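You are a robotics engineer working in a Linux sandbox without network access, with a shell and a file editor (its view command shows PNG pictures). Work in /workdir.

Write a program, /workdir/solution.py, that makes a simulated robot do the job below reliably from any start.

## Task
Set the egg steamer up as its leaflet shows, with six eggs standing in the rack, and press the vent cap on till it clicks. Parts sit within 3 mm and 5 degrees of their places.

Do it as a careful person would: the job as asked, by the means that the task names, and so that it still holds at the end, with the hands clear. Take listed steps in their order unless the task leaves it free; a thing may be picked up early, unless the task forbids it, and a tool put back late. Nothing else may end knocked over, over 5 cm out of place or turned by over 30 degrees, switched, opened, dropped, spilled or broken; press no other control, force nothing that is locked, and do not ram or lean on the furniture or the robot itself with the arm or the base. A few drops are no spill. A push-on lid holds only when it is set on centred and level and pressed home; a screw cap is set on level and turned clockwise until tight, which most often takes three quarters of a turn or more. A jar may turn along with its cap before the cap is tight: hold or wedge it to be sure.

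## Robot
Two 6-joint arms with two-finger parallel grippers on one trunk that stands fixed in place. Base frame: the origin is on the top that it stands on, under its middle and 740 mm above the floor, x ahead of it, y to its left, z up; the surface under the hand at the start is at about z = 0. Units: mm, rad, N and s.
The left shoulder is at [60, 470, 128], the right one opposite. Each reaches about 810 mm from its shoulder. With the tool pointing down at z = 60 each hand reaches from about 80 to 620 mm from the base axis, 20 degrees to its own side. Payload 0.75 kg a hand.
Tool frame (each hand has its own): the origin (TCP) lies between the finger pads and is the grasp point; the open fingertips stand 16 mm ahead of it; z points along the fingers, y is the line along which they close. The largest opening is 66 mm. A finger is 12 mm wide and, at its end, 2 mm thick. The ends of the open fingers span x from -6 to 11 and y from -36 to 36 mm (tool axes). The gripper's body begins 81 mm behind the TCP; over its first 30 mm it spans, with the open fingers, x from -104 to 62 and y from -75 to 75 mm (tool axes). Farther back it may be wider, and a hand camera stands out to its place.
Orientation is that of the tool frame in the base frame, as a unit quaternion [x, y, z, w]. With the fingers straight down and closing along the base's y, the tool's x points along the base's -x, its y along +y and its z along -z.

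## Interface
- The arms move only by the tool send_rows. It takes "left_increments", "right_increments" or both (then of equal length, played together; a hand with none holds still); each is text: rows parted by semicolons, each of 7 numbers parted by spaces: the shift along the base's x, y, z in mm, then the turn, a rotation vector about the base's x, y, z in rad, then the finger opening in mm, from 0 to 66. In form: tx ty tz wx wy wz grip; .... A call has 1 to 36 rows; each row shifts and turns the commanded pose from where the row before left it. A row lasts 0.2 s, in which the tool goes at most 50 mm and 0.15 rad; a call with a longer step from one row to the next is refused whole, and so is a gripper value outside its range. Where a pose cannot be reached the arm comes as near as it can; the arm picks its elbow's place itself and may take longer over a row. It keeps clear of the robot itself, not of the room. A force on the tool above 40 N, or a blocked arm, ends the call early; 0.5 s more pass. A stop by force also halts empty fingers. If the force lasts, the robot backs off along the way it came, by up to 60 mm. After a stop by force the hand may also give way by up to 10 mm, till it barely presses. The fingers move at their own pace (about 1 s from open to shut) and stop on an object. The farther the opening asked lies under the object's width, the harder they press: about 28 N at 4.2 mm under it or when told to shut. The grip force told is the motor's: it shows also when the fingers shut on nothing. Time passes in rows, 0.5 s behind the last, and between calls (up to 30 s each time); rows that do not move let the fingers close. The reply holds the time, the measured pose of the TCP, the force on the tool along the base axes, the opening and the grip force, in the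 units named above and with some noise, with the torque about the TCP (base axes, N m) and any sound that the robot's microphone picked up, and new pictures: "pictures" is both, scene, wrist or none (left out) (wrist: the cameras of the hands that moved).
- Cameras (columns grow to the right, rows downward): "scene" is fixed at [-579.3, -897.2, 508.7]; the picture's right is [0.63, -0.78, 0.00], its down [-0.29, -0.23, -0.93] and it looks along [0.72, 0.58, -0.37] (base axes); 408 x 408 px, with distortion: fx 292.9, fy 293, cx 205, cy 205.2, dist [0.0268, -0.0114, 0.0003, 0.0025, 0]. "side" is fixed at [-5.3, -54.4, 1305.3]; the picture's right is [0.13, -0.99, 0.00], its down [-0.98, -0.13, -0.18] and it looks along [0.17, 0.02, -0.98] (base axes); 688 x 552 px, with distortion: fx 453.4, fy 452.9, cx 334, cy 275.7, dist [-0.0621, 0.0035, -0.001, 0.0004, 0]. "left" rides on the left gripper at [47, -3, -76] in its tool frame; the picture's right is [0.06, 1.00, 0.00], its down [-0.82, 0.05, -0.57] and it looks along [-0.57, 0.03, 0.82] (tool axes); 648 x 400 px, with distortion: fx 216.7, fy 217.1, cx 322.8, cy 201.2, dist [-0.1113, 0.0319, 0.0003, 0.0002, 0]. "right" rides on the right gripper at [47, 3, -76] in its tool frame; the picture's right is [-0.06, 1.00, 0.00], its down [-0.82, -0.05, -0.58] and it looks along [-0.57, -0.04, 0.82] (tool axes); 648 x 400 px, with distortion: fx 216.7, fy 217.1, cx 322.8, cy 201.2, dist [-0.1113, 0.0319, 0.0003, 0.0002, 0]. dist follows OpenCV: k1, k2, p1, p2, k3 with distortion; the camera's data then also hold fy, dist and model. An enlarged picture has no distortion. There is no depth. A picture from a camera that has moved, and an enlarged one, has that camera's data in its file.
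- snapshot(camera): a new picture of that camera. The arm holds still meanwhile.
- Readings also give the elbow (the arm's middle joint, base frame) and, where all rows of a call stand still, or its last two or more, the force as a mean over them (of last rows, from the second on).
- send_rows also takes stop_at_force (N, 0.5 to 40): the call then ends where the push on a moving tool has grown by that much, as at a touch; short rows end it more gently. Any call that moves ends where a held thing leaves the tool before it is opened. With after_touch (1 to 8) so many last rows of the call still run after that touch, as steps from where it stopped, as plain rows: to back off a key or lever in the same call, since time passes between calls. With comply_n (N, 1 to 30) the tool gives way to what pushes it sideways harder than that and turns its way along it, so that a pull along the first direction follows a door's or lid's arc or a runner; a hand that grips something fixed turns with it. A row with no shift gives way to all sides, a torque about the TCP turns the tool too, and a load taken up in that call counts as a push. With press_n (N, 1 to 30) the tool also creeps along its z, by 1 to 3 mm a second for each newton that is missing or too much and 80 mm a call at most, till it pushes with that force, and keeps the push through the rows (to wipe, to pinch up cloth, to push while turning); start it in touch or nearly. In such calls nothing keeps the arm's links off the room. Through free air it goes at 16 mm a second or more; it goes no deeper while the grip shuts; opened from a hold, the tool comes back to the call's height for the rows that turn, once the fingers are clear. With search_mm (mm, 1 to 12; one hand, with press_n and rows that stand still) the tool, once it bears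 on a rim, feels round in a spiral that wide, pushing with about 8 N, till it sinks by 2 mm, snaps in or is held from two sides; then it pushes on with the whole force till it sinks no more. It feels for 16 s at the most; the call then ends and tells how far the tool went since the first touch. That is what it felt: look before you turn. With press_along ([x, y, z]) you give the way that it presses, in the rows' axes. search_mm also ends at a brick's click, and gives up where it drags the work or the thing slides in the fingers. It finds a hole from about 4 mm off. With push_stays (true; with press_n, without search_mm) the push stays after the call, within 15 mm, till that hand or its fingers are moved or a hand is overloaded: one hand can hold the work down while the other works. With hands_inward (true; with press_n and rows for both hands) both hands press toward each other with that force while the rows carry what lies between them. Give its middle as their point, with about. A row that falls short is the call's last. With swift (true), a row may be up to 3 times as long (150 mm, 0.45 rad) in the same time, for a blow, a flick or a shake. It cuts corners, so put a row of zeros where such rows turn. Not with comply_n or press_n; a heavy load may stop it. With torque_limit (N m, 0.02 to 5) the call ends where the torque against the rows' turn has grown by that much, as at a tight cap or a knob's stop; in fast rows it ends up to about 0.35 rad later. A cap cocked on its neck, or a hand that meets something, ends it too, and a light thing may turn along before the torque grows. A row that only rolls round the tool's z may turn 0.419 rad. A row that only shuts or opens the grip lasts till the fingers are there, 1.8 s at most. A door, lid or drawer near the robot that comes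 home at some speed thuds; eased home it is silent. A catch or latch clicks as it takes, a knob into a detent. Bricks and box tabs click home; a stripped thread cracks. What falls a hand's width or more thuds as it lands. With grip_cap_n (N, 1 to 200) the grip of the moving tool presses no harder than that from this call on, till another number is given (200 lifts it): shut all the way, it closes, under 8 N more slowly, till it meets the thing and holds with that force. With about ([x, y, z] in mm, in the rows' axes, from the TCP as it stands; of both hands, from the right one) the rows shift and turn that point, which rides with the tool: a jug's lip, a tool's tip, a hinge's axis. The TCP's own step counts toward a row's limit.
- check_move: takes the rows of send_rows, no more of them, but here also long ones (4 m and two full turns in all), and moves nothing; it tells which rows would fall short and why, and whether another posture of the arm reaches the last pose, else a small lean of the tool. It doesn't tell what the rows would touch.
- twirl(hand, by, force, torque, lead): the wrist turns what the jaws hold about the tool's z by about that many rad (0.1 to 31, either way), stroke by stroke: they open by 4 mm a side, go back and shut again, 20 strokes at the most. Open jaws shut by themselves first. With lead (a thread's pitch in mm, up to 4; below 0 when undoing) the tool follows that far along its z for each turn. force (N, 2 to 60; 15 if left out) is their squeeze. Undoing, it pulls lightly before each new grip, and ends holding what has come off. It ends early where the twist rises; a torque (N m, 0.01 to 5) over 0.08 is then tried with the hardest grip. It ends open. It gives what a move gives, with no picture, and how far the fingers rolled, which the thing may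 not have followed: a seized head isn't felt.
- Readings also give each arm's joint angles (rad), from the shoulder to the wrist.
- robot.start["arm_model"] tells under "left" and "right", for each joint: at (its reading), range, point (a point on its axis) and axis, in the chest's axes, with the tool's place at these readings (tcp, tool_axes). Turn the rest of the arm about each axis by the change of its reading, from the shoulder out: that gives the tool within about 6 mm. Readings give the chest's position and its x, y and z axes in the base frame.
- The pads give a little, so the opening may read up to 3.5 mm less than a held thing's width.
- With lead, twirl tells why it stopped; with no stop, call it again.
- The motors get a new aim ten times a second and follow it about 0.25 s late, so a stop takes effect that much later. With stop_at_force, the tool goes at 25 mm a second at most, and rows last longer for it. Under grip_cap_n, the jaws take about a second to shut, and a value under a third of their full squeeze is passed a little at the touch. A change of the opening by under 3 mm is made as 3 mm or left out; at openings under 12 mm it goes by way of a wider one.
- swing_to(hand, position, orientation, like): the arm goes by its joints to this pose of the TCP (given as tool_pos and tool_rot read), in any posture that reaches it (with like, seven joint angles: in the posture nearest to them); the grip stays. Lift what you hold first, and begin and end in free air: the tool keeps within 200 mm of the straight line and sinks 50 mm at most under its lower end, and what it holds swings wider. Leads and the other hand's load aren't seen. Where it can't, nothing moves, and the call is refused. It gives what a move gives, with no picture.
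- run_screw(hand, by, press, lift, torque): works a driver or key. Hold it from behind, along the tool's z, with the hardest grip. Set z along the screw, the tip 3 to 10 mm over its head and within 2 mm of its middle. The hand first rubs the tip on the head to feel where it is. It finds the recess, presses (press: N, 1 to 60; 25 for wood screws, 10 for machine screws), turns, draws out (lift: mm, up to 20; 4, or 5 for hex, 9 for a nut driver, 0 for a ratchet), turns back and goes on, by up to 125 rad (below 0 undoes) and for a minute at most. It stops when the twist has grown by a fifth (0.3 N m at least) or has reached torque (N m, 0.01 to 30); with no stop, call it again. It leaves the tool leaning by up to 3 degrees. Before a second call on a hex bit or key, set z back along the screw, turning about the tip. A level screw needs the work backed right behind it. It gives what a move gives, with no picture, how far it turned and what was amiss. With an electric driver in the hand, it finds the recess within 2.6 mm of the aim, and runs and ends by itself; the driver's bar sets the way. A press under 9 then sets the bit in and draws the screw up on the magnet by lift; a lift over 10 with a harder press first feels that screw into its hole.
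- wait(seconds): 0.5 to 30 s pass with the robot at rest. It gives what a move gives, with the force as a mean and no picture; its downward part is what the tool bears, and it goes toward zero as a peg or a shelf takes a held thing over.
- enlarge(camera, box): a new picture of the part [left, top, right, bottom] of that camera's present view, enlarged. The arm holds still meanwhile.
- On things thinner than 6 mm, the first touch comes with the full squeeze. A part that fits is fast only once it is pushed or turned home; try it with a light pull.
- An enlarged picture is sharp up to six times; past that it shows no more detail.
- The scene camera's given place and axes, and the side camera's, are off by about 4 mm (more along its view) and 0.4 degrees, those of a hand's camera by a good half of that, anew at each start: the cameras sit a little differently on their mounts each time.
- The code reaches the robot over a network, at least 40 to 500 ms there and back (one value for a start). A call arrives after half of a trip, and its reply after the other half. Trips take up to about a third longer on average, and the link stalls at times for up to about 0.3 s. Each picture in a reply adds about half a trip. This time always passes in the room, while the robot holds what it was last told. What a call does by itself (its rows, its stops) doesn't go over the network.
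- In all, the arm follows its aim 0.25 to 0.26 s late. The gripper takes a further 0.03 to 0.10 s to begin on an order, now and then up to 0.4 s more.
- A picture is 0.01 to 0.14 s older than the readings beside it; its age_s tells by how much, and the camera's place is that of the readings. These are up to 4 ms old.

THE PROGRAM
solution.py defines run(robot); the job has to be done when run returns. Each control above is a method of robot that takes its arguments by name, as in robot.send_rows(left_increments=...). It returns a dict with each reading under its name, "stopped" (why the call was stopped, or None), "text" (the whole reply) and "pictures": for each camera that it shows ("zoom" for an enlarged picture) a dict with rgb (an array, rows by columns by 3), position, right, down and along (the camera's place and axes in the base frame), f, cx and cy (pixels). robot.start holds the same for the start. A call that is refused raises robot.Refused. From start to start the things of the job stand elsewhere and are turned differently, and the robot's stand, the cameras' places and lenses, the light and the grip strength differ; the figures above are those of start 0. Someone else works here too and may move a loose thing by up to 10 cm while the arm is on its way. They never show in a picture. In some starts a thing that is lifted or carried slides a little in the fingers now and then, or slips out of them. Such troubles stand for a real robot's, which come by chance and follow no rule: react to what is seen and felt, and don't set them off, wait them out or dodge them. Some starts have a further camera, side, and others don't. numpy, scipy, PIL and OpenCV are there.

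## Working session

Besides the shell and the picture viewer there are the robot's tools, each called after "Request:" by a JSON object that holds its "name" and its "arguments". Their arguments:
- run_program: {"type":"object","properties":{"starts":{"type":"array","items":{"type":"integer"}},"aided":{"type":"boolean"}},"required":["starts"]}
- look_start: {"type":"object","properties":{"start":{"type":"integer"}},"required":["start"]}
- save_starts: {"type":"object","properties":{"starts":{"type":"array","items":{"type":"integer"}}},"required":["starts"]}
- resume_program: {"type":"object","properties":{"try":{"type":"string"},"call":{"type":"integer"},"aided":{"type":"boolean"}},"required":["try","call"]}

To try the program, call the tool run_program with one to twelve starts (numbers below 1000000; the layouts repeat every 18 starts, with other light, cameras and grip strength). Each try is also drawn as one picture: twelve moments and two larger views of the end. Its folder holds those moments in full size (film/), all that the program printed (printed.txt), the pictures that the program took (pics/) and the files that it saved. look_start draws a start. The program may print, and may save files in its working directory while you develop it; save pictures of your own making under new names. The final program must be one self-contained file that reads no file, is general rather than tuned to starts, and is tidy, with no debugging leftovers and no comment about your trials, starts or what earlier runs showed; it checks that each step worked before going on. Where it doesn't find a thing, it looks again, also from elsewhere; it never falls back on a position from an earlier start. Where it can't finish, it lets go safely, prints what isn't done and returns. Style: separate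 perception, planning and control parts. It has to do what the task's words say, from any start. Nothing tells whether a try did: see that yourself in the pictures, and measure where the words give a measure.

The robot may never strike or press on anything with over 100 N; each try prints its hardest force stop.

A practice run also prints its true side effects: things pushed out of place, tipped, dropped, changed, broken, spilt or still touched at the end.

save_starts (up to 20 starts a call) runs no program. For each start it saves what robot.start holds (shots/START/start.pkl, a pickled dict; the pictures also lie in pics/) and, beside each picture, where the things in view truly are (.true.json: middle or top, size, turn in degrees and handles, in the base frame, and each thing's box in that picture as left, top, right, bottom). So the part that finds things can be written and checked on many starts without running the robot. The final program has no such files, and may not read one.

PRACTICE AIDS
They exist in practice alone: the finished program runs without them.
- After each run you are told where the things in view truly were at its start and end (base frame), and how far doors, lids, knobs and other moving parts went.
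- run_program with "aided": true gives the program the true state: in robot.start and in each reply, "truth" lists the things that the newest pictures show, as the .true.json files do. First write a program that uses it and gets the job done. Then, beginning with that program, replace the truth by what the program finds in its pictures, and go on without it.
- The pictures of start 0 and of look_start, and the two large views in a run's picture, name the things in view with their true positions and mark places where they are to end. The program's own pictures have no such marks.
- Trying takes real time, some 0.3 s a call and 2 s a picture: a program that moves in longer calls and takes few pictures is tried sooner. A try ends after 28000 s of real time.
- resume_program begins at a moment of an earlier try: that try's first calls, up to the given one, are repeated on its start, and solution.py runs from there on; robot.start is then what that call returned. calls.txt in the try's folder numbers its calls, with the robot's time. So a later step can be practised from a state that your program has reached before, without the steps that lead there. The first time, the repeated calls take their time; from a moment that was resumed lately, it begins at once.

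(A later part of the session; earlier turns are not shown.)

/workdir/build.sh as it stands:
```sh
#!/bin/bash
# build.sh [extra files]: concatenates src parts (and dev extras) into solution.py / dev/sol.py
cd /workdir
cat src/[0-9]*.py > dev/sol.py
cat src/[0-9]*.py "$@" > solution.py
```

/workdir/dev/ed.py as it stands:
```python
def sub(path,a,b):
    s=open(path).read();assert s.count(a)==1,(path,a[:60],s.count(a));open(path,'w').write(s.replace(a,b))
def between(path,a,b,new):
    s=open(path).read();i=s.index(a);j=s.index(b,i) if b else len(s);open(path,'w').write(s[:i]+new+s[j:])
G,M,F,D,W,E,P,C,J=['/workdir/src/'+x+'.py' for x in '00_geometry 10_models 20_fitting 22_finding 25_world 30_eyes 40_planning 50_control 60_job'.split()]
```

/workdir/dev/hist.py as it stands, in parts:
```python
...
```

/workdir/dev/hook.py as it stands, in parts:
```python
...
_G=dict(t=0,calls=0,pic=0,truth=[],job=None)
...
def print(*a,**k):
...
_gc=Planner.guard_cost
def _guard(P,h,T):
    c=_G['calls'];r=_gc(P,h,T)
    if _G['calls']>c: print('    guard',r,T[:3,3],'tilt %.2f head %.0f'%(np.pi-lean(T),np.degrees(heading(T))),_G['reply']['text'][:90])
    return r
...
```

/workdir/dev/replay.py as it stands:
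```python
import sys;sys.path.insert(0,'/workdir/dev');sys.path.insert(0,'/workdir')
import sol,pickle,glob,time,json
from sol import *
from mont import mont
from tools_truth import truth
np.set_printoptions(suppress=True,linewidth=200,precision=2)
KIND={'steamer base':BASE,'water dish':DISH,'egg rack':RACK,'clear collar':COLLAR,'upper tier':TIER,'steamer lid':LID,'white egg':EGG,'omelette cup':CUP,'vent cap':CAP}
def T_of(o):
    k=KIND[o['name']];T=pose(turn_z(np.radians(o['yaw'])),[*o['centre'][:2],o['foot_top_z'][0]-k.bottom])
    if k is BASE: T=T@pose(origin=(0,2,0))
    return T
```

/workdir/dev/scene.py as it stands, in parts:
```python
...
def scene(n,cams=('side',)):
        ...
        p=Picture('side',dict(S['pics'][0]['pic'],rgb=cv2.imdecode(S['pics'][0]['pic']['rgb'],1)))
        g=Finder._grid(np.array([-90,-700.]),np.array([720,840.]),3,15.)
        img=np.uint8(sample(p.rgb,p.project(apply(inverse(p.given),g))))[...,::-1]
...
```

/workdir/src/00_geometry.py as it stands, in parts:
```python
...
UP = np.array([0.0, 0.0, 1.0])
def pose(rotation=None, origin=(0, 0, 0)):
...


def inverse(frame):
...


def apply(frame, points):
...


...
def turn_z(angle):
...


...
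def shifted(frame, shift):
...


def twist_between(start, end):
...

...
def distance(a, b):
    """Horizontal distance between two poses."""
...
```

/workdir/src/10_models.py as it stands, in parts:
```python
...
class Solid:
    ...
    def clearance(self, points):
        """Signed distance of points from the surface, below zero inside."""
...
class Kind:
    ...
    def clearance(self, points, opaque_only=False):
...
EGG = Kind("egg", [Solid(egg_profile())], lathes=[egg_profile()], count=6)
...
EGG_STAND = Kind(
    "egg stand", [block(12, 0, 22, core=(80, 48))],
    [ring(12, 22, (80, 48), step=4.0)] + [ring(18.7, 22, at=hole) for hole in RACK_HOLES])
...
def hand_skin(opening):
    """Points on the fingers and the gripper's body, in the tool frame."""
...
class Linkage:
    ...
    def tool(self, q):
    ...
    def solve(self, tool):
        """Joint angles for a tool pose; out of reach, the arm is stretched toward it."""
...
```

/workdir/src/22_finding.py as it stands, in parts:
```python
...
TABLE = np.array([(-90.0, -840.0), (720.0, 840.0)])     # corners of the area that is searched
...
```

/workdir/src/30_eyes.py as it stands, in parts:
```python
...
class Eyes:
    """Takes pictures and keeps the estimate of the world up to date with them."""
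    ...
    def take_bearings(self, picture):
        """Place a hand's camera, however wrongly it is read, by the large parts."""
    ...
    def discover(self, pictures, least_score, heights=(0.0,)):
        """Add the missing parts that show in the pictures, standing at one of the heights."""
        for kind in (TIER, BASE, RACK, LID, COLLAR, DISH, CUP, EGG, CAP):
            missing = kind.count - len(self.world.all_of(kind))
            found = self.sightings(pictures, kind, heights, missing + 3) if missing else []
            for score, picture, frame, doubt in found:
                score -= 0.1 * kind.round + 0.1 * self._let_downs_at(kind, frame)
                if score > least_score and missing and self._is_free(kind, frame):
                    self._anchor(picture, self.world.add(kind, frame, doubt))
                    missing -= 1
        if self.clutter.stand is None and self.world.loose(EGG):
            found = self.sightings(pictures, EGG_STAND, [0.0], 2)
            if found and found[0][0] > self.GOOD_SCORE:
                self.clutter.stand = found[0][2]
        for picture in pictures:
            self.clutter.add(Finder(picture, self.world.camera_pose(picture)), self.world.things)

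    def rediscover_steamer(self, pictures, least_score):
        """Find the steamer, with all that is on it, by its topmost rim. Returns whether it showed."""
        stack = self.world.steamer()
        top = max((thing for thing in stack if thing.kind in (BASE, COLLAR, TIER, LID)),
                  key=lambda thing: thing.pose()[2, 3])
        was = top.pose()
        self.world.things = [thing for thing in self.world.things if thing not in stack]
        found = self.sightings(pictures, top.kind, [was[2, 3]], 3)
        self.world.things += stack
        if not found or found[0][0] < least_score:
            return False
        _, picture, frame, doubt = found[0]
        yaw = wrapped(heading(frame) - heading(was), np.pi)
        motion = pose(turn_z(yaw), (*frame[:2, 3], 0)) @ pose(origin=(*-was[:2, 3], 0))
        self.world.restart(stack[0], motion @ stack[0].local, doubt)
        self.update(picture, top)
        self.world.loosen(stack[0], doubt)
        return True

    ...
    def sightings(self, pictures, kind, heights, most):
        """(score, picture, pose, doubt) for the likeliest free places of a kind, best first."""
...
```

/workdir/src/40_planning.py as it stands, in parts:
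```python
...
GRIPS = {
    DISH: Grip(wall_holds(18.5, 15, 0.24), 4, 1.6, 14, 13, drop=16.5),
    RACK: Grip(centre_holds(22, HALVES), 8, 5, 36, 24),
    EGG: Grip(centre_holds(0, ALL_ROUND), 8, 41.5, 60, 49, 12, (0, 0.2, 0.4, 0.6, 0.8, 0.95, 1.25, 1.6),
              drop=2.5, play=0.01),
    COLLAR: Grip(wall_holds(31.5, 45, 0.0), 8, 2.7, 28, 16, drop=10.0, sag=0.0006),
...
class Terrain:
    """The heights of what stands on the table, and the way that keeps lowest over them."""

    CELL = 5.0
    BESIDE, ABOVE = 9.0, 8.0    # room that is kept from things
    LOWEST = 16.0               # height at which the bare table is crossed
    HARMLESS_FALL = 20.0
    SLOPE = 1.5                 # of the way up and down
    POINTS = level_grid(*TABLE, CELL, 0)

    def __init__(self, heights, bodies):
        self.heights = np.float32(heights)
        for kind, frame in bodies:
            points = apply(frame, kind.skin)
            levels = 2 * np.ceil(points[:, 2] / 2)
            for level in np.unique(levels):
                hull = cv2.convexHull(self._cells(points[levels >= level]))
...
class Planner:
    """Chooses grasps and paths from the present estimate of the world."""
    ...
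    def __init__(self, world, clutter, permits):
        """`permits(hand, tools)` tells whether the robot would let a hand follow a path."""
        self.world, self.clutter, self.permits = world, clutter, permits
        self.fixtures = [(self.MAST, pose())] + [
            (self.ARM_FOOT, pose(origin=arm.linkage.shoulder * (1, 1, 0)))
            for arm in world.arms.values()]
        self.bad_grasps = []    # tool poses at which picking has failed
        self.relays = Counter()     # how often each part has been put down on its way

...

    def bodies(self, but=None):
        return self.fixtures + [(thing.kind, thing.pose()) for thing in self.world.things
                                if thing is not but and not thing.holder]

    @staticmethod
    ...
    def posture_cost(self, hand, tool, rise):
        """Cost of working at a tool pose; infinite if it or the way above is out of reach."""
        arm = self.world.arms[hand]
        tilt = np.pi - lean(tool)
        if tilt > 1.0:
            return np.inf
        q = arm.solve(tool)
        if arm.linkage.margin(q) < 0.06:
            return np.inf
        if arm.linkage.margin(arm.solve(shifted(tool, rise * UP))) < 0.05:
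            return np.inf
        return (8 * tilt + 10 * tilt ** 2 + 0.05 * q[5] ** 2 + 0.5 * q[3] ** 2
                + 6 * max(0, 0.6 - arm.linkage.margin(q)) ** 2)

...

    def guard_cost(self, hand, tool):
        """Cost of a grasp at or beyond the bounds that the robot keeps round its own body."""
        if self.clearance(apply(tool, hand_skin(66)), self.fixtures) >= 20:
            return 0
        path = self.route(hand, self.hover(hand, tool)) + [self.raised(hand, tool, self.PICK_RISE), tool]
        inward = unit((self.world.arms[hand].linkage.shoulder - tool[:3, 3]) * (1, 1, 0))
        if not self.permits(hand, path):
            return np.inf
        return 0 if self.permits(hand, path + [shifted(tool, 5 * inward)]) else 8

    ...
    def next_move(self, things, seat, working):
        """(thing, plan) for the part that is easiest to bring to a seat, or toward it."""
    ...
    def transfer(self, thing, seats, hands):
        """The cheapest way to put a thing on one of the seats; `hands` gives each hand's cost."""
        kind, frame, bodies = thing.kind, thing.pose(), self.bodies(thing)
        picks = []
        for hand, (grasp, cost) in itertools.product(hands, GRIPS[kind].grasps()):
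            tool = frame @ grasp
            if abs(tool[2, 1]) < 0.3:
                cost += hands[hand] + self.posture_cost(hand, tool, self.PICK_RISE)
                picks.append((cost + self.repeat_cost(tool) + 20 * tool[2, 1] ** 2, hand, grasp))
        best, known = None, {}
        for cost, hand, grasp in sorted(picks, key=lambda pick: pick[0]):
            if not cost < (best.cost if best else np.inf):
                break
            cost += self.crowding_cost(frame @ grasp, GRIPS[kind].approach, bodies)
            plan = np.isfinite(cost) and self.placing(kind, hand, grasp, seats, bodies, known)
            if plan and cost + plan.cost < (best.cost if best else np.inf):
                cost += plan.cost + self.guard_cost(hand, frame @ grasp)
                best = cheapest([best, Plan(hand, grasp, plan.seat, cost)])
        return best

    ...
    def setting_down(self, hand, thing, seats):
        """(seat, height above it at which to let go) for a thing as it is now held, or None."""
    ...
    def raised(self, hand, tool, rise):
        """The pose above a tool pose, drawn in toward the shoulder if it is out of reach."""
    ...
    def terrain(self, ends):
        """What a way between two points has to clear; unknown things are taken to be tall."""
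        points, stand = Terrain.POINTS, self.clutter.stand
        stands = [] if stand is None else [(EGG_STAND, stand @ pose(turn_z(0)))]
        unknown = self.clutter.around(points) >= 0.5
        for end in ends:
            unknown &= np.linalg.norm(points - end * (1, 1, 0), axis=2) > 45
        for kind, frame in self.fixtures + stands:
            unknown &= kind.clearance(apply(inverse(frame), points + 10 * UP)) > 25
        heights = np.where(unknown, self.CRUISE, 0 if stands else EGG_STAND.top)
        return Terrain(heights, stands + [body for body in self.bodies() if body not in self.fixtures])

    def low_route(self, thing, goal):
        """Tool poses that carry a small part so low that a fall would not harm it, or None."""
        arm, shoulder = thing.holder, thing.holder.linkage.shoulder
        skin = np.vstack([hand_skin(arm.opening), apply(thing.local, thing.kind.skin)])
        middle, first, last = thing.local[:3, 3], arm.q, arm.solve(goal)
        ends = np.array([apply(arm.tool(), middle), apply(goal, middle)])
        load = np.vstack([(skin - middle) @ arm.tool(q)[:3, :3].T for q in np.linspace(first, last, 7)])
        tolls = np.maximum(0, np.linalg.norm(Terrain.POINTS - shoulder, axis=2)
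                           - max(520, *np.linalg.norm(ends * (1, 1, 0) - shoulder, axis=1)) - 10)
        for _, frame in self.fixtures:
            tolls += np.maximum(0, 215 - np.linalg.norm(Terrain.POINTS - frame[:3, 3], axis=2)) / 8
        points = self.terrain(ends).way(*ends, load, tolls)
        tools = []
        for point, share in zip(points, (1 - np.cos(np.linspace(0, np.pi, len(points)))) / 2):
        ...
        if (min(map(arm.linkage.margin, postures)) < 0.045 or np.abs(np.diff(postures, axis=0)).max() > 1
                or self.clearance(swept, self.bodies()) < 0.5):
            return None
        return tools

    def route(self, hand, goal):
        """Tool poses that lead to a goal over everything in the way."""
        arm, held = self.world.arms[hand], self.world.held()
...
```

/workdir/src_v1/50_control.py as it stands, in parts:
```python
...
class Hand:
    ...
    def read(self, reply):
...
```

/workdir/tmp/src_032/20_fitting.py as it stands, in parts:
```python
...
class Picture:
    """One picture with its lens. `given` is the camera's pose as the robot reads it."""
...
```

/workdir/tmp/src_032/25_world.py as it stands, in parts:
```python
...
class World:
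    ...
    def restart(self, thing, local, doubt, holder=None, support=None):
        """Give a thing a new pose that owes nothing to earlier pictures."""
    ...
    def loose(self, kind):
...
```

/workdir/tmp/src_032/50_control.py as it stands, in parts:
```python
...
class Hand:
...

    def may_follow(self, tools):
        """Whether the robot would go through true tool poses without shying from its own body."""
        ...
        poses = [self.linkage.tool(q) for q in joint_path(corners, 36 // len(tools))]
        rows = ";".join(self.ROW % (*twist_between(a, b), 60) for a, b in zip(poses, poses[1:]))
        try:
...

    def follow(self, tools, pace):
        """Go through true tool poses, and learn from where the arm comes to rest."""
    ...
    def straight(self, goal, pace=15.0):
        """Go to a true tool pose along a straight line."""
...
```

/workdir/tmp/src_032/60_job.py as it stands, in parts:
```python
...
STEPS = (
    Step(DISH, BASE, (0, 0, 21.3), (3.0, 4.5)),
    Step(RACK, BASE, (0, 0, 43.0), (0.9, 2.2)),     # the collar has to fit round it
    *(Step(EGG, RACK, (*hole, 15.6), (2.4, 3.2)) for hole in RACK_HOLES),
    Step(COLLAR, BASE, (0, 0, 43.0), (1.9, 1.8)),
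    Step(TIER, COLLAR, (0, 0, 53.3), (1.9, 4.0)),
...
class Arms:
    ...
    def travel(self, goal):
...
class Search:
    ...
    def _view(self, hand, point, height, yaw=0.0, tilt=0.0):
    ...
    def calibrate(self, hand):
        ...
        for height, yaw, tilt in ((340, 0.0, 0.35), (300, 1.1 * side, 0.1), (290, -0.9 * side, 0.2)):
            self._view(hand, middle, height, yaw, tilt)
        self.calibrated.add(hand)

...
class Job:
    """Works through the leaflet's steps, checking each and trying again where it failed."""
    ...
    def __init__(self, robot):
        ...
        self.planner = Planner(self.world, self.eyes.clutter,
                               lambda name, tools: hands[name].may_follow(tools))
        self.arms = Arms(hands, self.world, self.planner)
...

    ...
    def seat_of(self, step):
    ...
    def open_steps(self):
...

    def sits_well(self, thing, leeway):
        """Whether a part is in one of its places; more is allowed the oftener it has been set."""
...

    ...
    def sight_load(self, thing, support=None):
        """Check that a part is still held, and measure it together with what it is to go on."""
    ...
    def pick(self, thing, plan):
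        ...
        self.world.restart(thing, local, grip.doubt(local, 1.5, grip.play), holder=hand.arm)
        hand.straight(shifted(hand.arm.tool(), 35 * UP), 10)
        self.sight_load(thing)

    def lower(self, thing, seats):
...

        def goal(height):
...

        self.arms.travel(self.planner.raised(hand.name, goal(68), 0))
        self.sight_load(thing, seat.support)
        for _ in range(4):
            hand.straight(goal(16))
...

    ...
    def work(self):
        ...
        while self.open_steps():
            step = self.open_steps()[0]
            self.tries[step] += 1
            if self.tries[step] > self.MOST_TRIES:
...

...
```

```bash
cd /workdir && cat > tmp/e3.py <<'E'
import sys; sys.path.insert(0,'dev')
from ed import *
sub(P,'''    def bodies(self, but=None):
        return self.fixtures + [(thing.kind, thing.pose()) for thing in self.world.things
                                if thing is not but and not thing.holder]
''','''    def parts(self, but=None):
        return [(thing.kind, thing.pose()) for thing in self.world.things
                if thing is not but and not thing.holder]

    def bodies(self, but=None):
        return self.fixtures + self.parts(but)
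''')
sub(P,"stands + [body for body in self.bodies() if body not in self.fixtures])","stands + self.parts())")
sub(P,"stand @ pose(turn_z(0)))]","stand)]")
sub(P,'''                or self.clearance(swept, self.bodies()) < 0.5):
            return None
        return tools
''','''                or self.clearance(swept, self.bodies()) < 0.5):
            return None
        if self.clearance(swept, self.fixtures) < 20 and not self.permits(hand, tools[:36]):
            return None
        return tools
''')
sub(P,'''    def low_route(self, thing, goal):''','''    def low_route(self, hand, thing, goal):''')
sub(P,'''        arm, shoulder = thing.holder, thing.holder.linkage.shoulder
''','''        arm = self.world.arms[hand]
        shoulder = arm.linkage.shoulder
''')
sub(C,'''    def may_follow(self, tools):''','''    def may_follow(self, tools, opening):''')
sub(C,"(*twist_between(a, b), 60)","(*twist_between(a, b), opening)")
sub(J,"lambda name, tools: hands[name].may_follow(tools))","lambda name, *path: hands[name].may_follow(*path))")
sub(P,"`permits(hand, tools)`","`permits(hand, tools, opening)`")
sub(P,"self.permits(hand, tools[:36])","self.permits(hand, tools[:36], arm.opening)")
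sub(P,"    def guard_cost(self, hand, tool):","    def guard_cost(self, hand, tool, opening):")
sub(P,"apply(tool, hand_skin(66)), self.fixtures) >= 20","apply(tool, hand_skin(opening)), self.fixtures) >= 20")
sub(P,"if not self.permits(hand, path):","if not self.permits(hand, path, opening):")
sub(P,"[shifted(tool, 5 * inward)]) else 8","[shifted(tool, 5 * inward)], opening) else 8")
sub(P,"self.guard_cost(hand, frame @ grasp)","self.guard_cost(hand, frame @ grasp, GRIPS[kind].approach)")
sub(J,'''        self.arms.travel(self.planner.raised(hand.name, goal(68), 0))
        self.sight_load(thing, seat.support)
''','''        low_way = thing.kind.round and self.planner.low_route(hand.name, thing, goal(22))
        if low_way:
            hand.follow(low_way, 16)
        else:
            self.arms.travel(self.planner.raised(hand.name, goal(68), 0))
        self.sight_load(thing, seat.support)
''')
sub(J,"hand.straight(shifted(hand.arm.tool(), 35 * UP), 10)","hand.straight(shifted(hand.arm.tool(), (15 if thing.kind.round else 35) * UP), 10)")
sub('dev/hook.py','''def _guard(P,h,T):
    c=_G['calls'];r=_gc(P,h,T)''','''def _guard(P,h,T,o):
    c=_G['calls'];r=_gc(P,h,T,o)''')
s=open('dev/scene.py').read().replace('Finder._grid','level_grid');open('dev/scene.py','w').write(s)
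E
python tmp/e3.py && cat >> dev/hook.py <<'E'
_lr=Planner.low_route
def _low(P,h,t,goal):
    c=time.process_time();r=_lr(P,h,t,goal)
    if r:
        p=np.array([(T@t.local)[:3,3] for T in r])
        print('    LOW %s %.1fs len %.0f'%(t.kind.name,time.process_time()-c,np.linalg.norm(np.diff(p[:,:2],axis=0),axis=1).sum()),'stand' if P.clutter.stand is not None else 'NOSTAND',' '.join('%.0f'%z for z in p[::3,2]+t.kind.bottom))
    else: print('    LOW NONE',t.kind.name)
    return r
Planner.low_route=_low
E
./build.sh dev/hook.py && cat > tmp/st2.py <<'E'
import sys;sys.path.insert(0,'/workdir/dev')
from scene import *
for n in (0,1,2,4,5,6,7,8,9,10,11,13):
    W,C,O,S=scene(n)
    o=[o for o in O if 'stand' in o['name']][0]
    E=Eyes(type('R',(),{'start':S['start']})(),W);out=[]
    P=[]
    for i,d in enumerate(S['pics'][1:],1):
        p=Picture(d['cam'],dict(d['pic'],rgb=cv2.imdecode(d['pic']['rgb'],1)));P.append((p,d['q']))
    for batch in [P[:4]]+[[x] for x in P[4:]]:
        p,q=batch[0]
        if q is not None: W.arms[p.camera].q=q;E.take_bearings(p)
        E.shoot=lambda c,pts,p=p:p
        f=E.sightings([x[0] for x in batch],EGG_STAND,[0.],2)
        out.append('|'+' '.join('%.2f/%.0f'%(x[0],np.hypot(*(x[2][:2,3]-o['centre'][:2]))) for x in f))
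    print(n,*out)
E
time python tmp/st2.py
```

```text
0 |0.79/5 0.36/296 |0.28/540 0.05/565 |0.76/2 | |0.70/5 0.45/64 |0.31/606 | | |0.67/2 0.42/43
1 |0.62/10 |0.61/11 0.27/11 |0.61/0 | | |0.20/940 0.02/944 | |0.38/635 |
2 |0.75/2 0.36/294 |0.31/568 0.27/567 | | |0.59/1 0.41/42 |0.30/638 0.26/650 |0.30/629 | |0.40/2 0.38/43
4 |0.76/2 0.33/322 |0.28/425 0.24/434 |0.28/333 | | |0.22/1092 0.19/944 |0.22/972 |0.38/612 |
5 |0.72/4 0.33/308 |0.49/27 0.35/26 |0.64/1 | | |0.19/930 0.18/949 | |0.40/643 |0.14/592
6 |0.64/7 0.25/580 |0.30/448 0.28/399 | | | |0.23/843 | |0.38/646 |
7 |0.61/9 |0.33/439 0.30/464 | | | | | |0.23/612 0.23/652 |0.16/577
8 |0.76/5 0.36/283 |0.29/469 | | | | | | |0.17/593
9 |0.83/2 0.47/60 |0.28/426 -0.20/350 | |0.27/419 | |0.26/1131 0.03/1168 | | |
10 |0.69/3 |0.70/13 0.43/13 | | | | | | |
11 |0.72/3 |0.44/23 0.32/64 |0.23/42 | | |0.21/1100 0.13/925 |0.28/1095 | |0.24/645
13 |0.77/4 0.38/42 |0.25/502 -0.36/280 |0.73/2 | |0.83/1 |0.16/944 | |0.26/587 |0.59/4
real	2m22.420s
user	2m53.660s
sys	0m2.022s
```

```bash
cd /workdir && cat > tmp/e4.py <<'E'
import sys; sys.path.insert(0,'dev')
from ed import *
sub(E,'''        if self.clutter.stand is None and self.world.loose(EGG):
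            found = self.sightings(pictures, EGG_STAND, [0.0], 2)
            if found and found[0][0] > self.GOOD_SCORE:
                self.clutter.stand = found[0][2]
''','''        self.discover_stand(pictures)
''')
sub(E,'''    def rediscover_steamer(''','''    def discover_stand(self, pictures):
        """Note where the egg stand is, as long as there are eggs to be carried past it."""
        if self.clutter.stand is None and self.world.loose(EGG):
            self.clutter.stand = next((frame for score, _, frame, _
                                       in self.sightings(pictures, EGG_STAND, [0.0], 2) if score > 0.55), None)

    def rediscover_steamer(''')
sub(J,'''            self._view(hand, middle, height, yaw, tilt)
''','''            self.eyes.discover_stand([self._view(hand, middle, height, yaw, tilt)])
''')
E
python tmp/e4.py; ./build.sh dev/hook.py; cat > dev/simplan.py <<'E'
"""simplan.py layouts: offline sequence of plans with low routes -> tmp/m0.png"""
from scene import *
rows=[]
for n in map(int,sys.argv[1:]):
    W,C,O,S=scene(n);o=[o for o in O if 'stand' in o['name']][0];C.stand=pose(turn_z(np.radians(o['yaw'])),(*o['centre'][:2],0))
    P=Planner(W,C,lambda *a:True);J=Job.__new__(Job);J.world=W;h='left';img=None;out=[]
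    for step in STEPS:
        seat=J.seat_of(step)
        while True:
            if not W.loose(step.kind): break
            t,plan=P.next_move(W.loose(step.kind),seat,h)
            if not plan: out.append('NOPLAN');break
            h=plan.hand;a=W.arms[h];a.q=a.solve(shifted(t.pose()@plan.grasp,15*UP));a.opening=GRIPS[t.kind].width
            if t.kind is EGG and img is None:
                H=P.terrain([]).heights;img=cv2.resize(cv2.cvtColor(np.uint8(255-np.clip(H*2,0,255)),cv2.COLOR_GRAY2BGR),None,fx=2.5,fy=2.5,interpolation=0)
            W.restart(t,inverse(plan.grasp),np.eye(6),holder=a)
            if t.kind.round:
                st,drop=P.setting_down(h,t,[plan.seat]);c=time.process_time()
                r=P.low_route(h,t,shifted(st.pose()@inverse(t.local),(drop+22)*UP))
                if r:
                    p=np.array([(T@t.local)[:3,3] for T in r]);z=p[:,2]+t.kind.bottom
                    out.append('%s%d/%d'%(t.kind.name[0],z.max(),8*(z>27).sum()))
                    for x,zz in zip(p,z): cv2.circle(img,tuple(np.int32((x[:2]-TABLE[0])/2+1)),2,(0,170,0) if zz<27 else (0,160,255) if zz<45 else (0,0,255) if zz<85 else (255,0,255),-1)
                else: out.append('NONE-'+t.kind.name)
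            W.restart(t,plan.seat.local,np.eye(6),support=plan.seat.support)
            if plan.seat.support: break
            P.relays[t]+=1
    print(n,*out,flush=True);rows.append(img.transpose(1,0,2)[::-1,::-1][40:,60:-40])
cv2.imwrite('/workdir/tmp/m0.png',np.vstack([np.hstack(rows[i:i+2]) for i in range(0,len(rows),2)]))
E
cd dev; time python simplan.py 0 1 4 9 10 13
```

```text
0 e80/216 e80/208 e98/280 e98/632 e43/24 e60/152 e71/480 o140/256 o123/208 v189/440
1 e80/208 e73/224 e60/224 e60/216 e98/408 e98/264 o140/496 o123/288 v189/536
4 e86/216 e73/208 e84/272 e77/288 e60/184 e62/136 o123/208 o123/200 v189/224
9 e86/216 e80/152 e80/208 e64/280 e60/336 e60/128 o140/272 o123/224 v189/352
10 e86/288 e80/288 e98/376 e84/416 e62/200 e85/376 o140/232 o123/216 v189/288
13 e86/216 e80/152 e98/256 e98/288 e30/144 e68/224 e60/120 o133/216 o123/240 v189/224
real	1m20.896s
user	1m20.019s
sys	0m0.703s
```

View /workdir/tmp/m0.png

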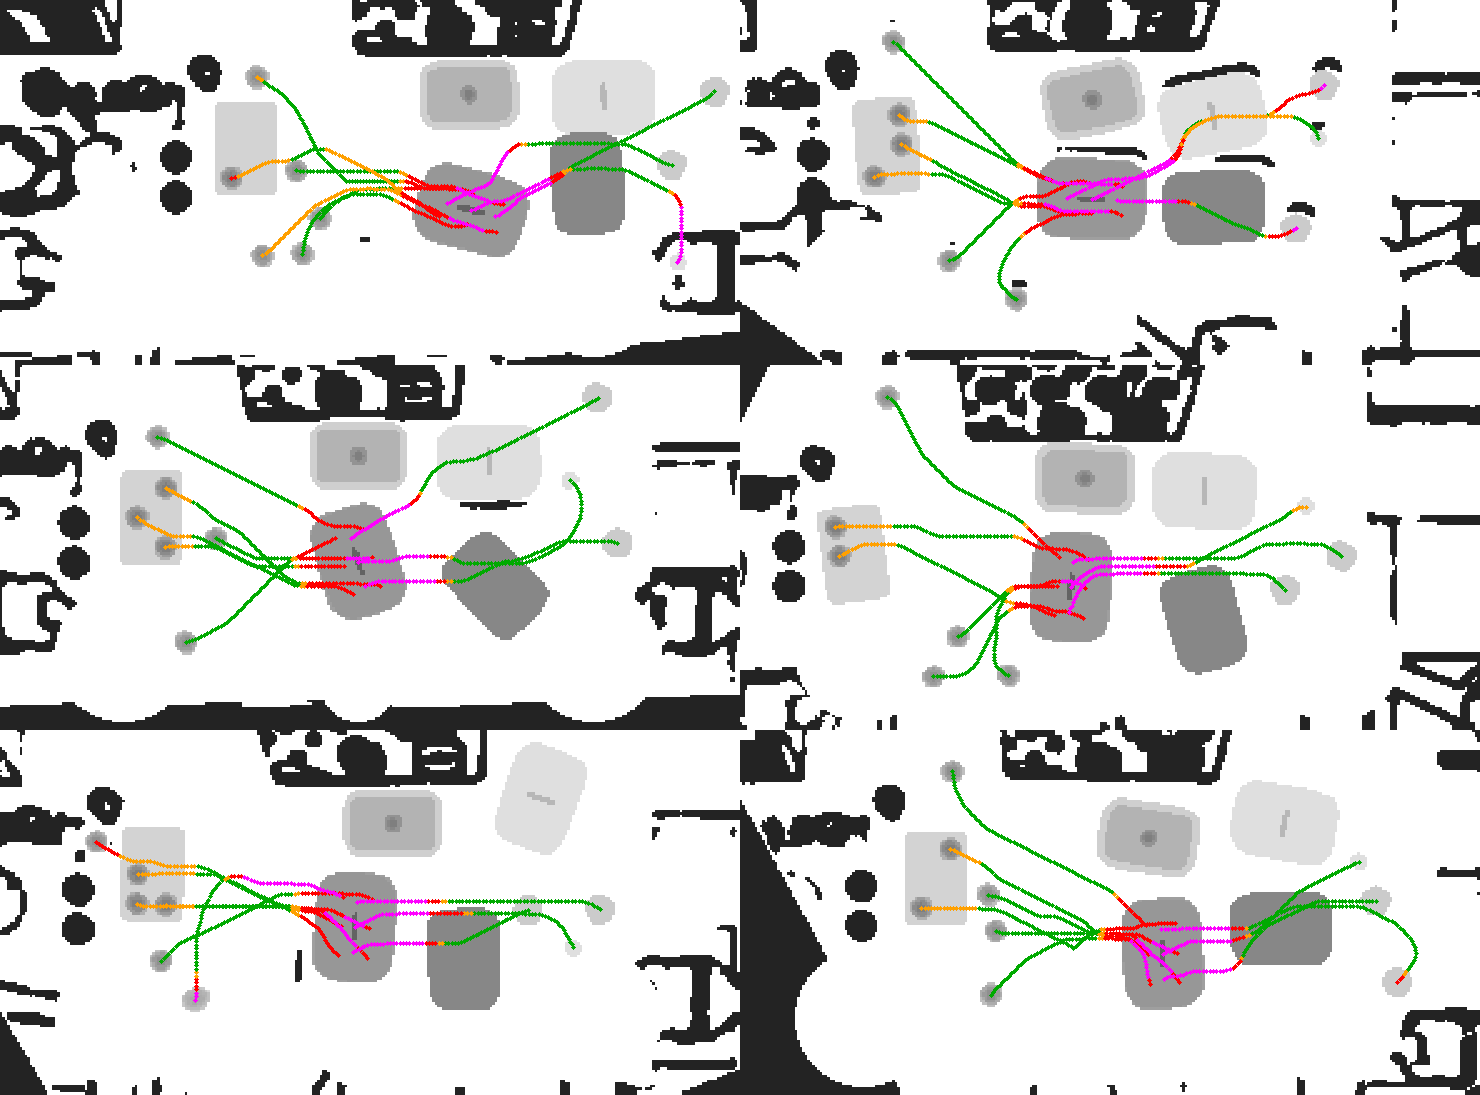

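```bash
cd /workdir && cat > tmp/e5.py <<'E'
import sys; sys.path.insert(0,'dev')
from ed import *
sub(P,"SLOPE = 1.5 ","SLOPE = 2.5 ")
sub(J,'''    def sits_well(self, thing, leeway):''','''    def next_step(self):
        """The first open step. Far places are filled first, so that no part is carried over its like."""
        first = self.open_steps()[0]
        loose = [thing.pose() for thing in self.world.loose(first.kind)]
        if first.kind.count == 1 or not loose:
            return first
        middle = self.seat_of(first).support.pose()
        toward = (max(loose, key=lambda frame: distance(frame, middle)) - middle)[:2, 3]
        return min((step for step in self.open_steps() if step.kind is first.kind),
                   key=lambda step: self.seat_of(step).pose()[:2, 3] @ toward)

    def sits_well(self, thing, leeway):''')
sub(J,"            step = self.open_steps()[0]\n","            step = self.next_step()\n")
sub('dev/simplan.py','''    for step in STEPS:
        seat=J.seat_of(step)''','''    J.off_place=set()
    while J.open_steps():
        step=J.next_step();seat=J.seat_of(step)
        if not W.loose(step.kind) or 'NOPLAN' in out: break''')
E
python tmp/e5.py; ./build.sh dev/hook.py; cd dev;  python simplan.py 0 1 2 7 10 13
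```

```text
0 e60/280 e60/272 e83/232 e83/584 e67/528 e30/160 e64/144 o140/240 o123/192 v189/416
1 e80/280 e68/288 e80/272 e73/272 e60/264 e60/128 o140/480 o123/264 v189/536
2 e32/88 e73/448 e30/160 e64/408 e43/208 e80/264 e43/32 e80/208 e65/624 e30/88 e60/144 o140/448 o123/184 v189/256
7 e80/432 e64/712 e86/288 e80/328 e60/160 e65/232 o140/216 o123/192 v189/216
10 e86/288 e86/328 e60/320 e81/408 e65/128 e85/368 o140/208 o123/192 v189/280
13 e86/248 e86/208 e69/200 e30/72 e60/240 e80/144 e60/256 o123/192 o133/216 v189/224
```

Request:
{"name": "run_program", "arguments": {"starts": [11,16,10], "aided": true}}

```text
start 11: the program ran to its end; ended at 1476 s after 666 calls; force stops 0; side effects: none; picture: runs/034_start11/film.png
truly, at the start (base frame, mm): steamer base middle [240.0, -23.0, 26.0], turned -114.0 degrees; water dish middle [194.0, 244.0, 10.0], turned -18.0 degrees; egg rack middle [416.0, 228.0, 17.0], turned -97.0 degrees; clear collar middle [211.0, -290.0, 30.0], turned -54.0 degrees; upper tier middle [445.0, -240.0, 18.0], turned -89.0 degrees; omelette cup middle [433.0, -397.0, 13.0], turned -68.0 degrees; omelette cup middle [206.0, -501.0, 13.0], turned -21.0 degrees; steamer lid middle [451.0, 12.0, 32.0], turned -89.0 degrees; white egg middle [270.0, 444.0, 36.0], turned 2.0 degrees; white egg middle [329.0, 446.0, 36.0], turned 2.0 degrees; white egg middle [509.0, 428.0, 28.0], turned -44.0 degrees; white egg middle [48.0, 282.0, 28.0], turned 89.0 degrees; white egg middle [331.0, 388.0, 36.0], turned 2.0 degrees; white egg middle [390.0, 391.0, 36.0], turned 2.0 degrees; vent cap middle [347.0, -491.0, 8.0], turned 124.0 degrees; steamer leaflet middle [638.0, -97.0, 133.0], turned -90.0 degrees
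truly, at the end (base frame, mm): steamer base middle [240.0, -23.0, 26.0], turned -114.0 degrees; water dish middle [242.0, -24.0, 31.0], turned -115.0 degrees; egg rack middle [241.0, -25.0, 60.0], turned -114.0 degrees; clear collar middle [241.0, -25.0, 73.0], turned -114.0 degrees; upper tier middle [241.0, -25.0, 114.0], turned 66.0 degrees; omelette cup middle [261.0, 20.0, 113.0], turned -3.0 degrees; omelette cup middle [220.0, -70.0, 113.0], turned 31.0 degrees; steamer lid middle [241.0, -25.0, 139.0], turned -114.0 degrees; white egg middle [268.0, -36.0, 63.0], turned -36.0 degrees; white egg middle [238.0, 41.0, 63.0], turned 174.0 degrees; white egg middle [291.0, 18.0, 61.0], turned -174.0 degrees; white egg middle [191.0, -67.0, 62.0], turned 164.0 degrees; white egg middle [215.0, -13.0, 61.0], turned -84.0 degrees; white egg middle [244.0, -90.0, 62.0], turned 66.0 degrees; vent cap middle [241.0, -25.0, 169.0], turned -153.0 degrees; whipper bowl middle [280.0, 695.0, 38.0], turned -90.0 degrees
Trying again, as the left hand was stopped in row 9 (left hand): the held thing left the tool; the commanded pose is now the measured one.
Trying again, as the left hand was stopped in row 7 (left hand): the held thing left the tool; the commanded pose is now the measured one.
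Trying again, as the egg is not in its place.
Trying again, as the egg does not stand as was thought.
Trying again, as the egg does not stand as was thought.
Trying again, as the steamer is not where it was.
Trying again, as the lid is not where it was seen.
The steamer is set up and its vent cap has clicked.
cpu 213 t 1476 calls 666

start 16: the program ran to its end; ended at 1284 s after 556 calls; force stops 0; side effects: none; picture: runs/034_start16/film.png
truly, at the start (base frame, mm): steamer base middle [263.0, -46.0, 26.0], turned -95.0 degrees; water dish middle [286.0, 200.0, 10.0], turned -91.0 degrees; egg rack middle [444.0, 200.0, 17.0], turned -90.0 degrees; clear collar middle [219.0, -301.0, 30.0], turned 93.0 degrees; upper tier middle [432.0, -297.0, 18.0], turned -99.0 degrees; omelette cup middle [204.0, -509.0, 13.0], turned -63.0 degrees; omelette cup middle [337.0, -521.0, 13.0], turned 129.0 degrees; steamer lid middle [440.0, -40.0, 32.0], turned -87.0 degrees; white egg middle [65.0, 280.0, 28.0], turned -135.0 degrees; white egg middle [339.0, 399.0, 36.0], turned 0.0 degrees; white egg middle [398.0, 399.0, 36.0], turned 0.0 degrees; white egg middle [483.0, 368.0, 28.0], turned -63.0 degrees; white egg middle [340.0, 341.0, 36.0], turned 0.0 degrees; white egg middle [171.0, 302.0, 28.0], turned -95.0 degrees; vent cap middle [463.0, -550.0, 8.0], turned -107.0 degrees; wooden egg stand middle [340.0, 370.0, 11.0], turned 0.0 degrees
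truly, at the end (base frame, mm): steamer base middle [265.0, -77.0, 26.0], turned -91.0 degrees; water dish middle [267.0, -76.0, 31.0], turned 88.0 degrees; egg rack middle [268.0, -77.0, 60.0], turned -91.0 degrees; clear collar middle [219.0, -301.0, 30.0], turned 93.0 degrees; upper tier middle [432.0, -297.0, 18.0], turned -99.0 degrees; omelette cup middle [204.0, -509.0, 13.0], turned -63.0 degrees; omelette cup middle [337.0, -521.0, 13.0], turned 129.0 degrees; steamer lid middle [440.0, -40.0, 32.0], turned -87.0 degrees; white egg middle [296.0, -137.0, 63.0], turned 104.0 degrees; white egg middle [237.0, -135.0, 63.0], turned 162.0 degrees; white egg middle [240.0, -17.0, 63.0], turned 17.0 degrees; white egg middle [297.0, -78.0, 63.0], turned -167.0 degrees; white egg middle [296.0, -19.0, 63.0], turned 126.0 degrees; white egg middle [239.0, -76.0, 63.0], turned 161.0 degrees; vent cap middle [463.0, -550.0, 8.0], turned -107.0 degrees; whipper bowl middle [280.0, 645.0, 38.0], turned -90.0 degrees
Trying again, as the left hand was stopped in row 8 (left hand): the held thing left the tool; the commanded pose is now the measured one.
Trying again, as the left hand was stopped in row 35 (left hand): the held thing left the tool; the commanded pose is now the measured one.
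Trying again, as the steamer is not where it was.
Trying again, as no way was found to take the egg.
Trying again, as no way was found to take the egg.
Trying again, as no way was found to take the egg.
Trying again, as no way was found to take the egg.
Trying again, as no way was found to take the egg.
Trying again, as no way was found to take the egg.
Trying again, as no way was found to take the egg.
Trying again, as no way was found to take the egg.
Trying again, as no way was found to take the egg.
Stopped, as the egg could not be set in its place. Not done: egg, clear collar, upper tier, omelette cup, omelette cup, lid, vent cap.
cpu 303 t 1283 calls 556

start 10: the program ran to its end; ended at 758 s after 400 calls; force stops 0; side effects: none; picture: runs/034_start10/film.png
truly, at the start (base frame, mm): steamer base middle [243.0, 9.0, 26.0], turned 176.0 degrees; water dish middle [177.0, 214.0, 10.0], turned 87.0 degrees; egg rack middle [377.0, 225.0, 17.0], turned -103.0 degrees; clear collar middle [178.0, -212.0, 30.0], turned 1.0 degrees; upper tier middle [500.0, -364.0, 18.0], turned -20.0 degrees; omelette cup middle [277.0, -339.0, 13.0], turned -57.0 degrees; omelette cup middle [278.0, -483.0, 13.0], turned -52.0 degrees; steamer lid middle [450.0, -69.0, 32.0], turned -90.0 degrees; white egg middle [290.0, 443.0, 36.0], turned -2.0 degrees; white egg middle [349.0, 441.0, 36.0], turned -2.0 degrees; white egg middle [98.0, 327.0, 22.0], turned 41.0 degrees; white egg middle [287.0, 385.0, 36.0], turned -2.0 degrees; white egg middle [175.0, 394.0, 28.0], turned 15.0 degrees; white egg middle [414.0, 524.0, 28.0], turned -94.0 degrees; vent cap middle [202.0, -430.0, 8.0], turned 99.0 degrees; wooden egg stand middle [348.0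, 412.0, 11.0], turned -2.0 degrees
truly, at the end (base frame, mm): steamer base middle [243.0, 9.0, 26.0], turned 176.0 degrees; water dish middle [242.0, 7.0, 31.0], turned 176.0 degrees; egg rack middle [242.0, 8.0, 60.0], turned -3.0 degrees; clear collar middle [242.0, 7.0, 73.0], turned -4.0 degrees; upper tier middle [242.0, 6.0, 114.0], turned -4.0 degrees; omelette cup middle [192.0, 10.0, 113.0], turned 15.0 degrees; omelette cup middle [292.0, 3.0, 113.0], turned 93.0 degrees; steamer lid middle [242.0, 6.0, 139.0], turned -3.0 degrees; white egg middle [240.0, -21.0, 61.0], turned -93.0 degrees; white egg middle [299.0, -25.0, 63.0], turned -113.0 degrees; white egg middle [244.0, 37.0, 62.0], turned 79.0 degrees; white egg middle [181.0, -18.0, 63.0], turned -22.0 degrees; white egg middle [303.0, 33.0, 63.0], turned -78.0 degrees; white egg middle [185.0, 40.0, 63.0], turned -144.0 degrees; vent cap middle [242.0, 6.0, 169.0], turned -100.0 degrees; whipper bowl middle [280.0, 695.0, 38.0], turned -90.0 degrees
The steamer is set up and its vent cap has clicked.
cpu 134 t 758 calls 400
```

```bash
cd /workdir; ls runs | tail -8; wc -l src/*; python dev/hist.py 034_start16 base | head -60
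```

```text
032_start14
032_start15
032_start16
032_start17
033_start12
034_start10
034_start11
034_start16
   121 src/00_geometry.py
   298 src/10_models.py
   199 src/20_fitting.py
   132 src/22_finding.py
   308 src/25_world.py
   216 src/30_eyes.py
   505 src/40_planning.py
   155 src/50_control.py
   428 src/60_job.py
  2362 total
#3 (263 -46 26 y-95t0) (299 850 72 y-90t0); #20 (263 -46 26 y-95t0); #158 (265 -77 26 y-91t0)
```

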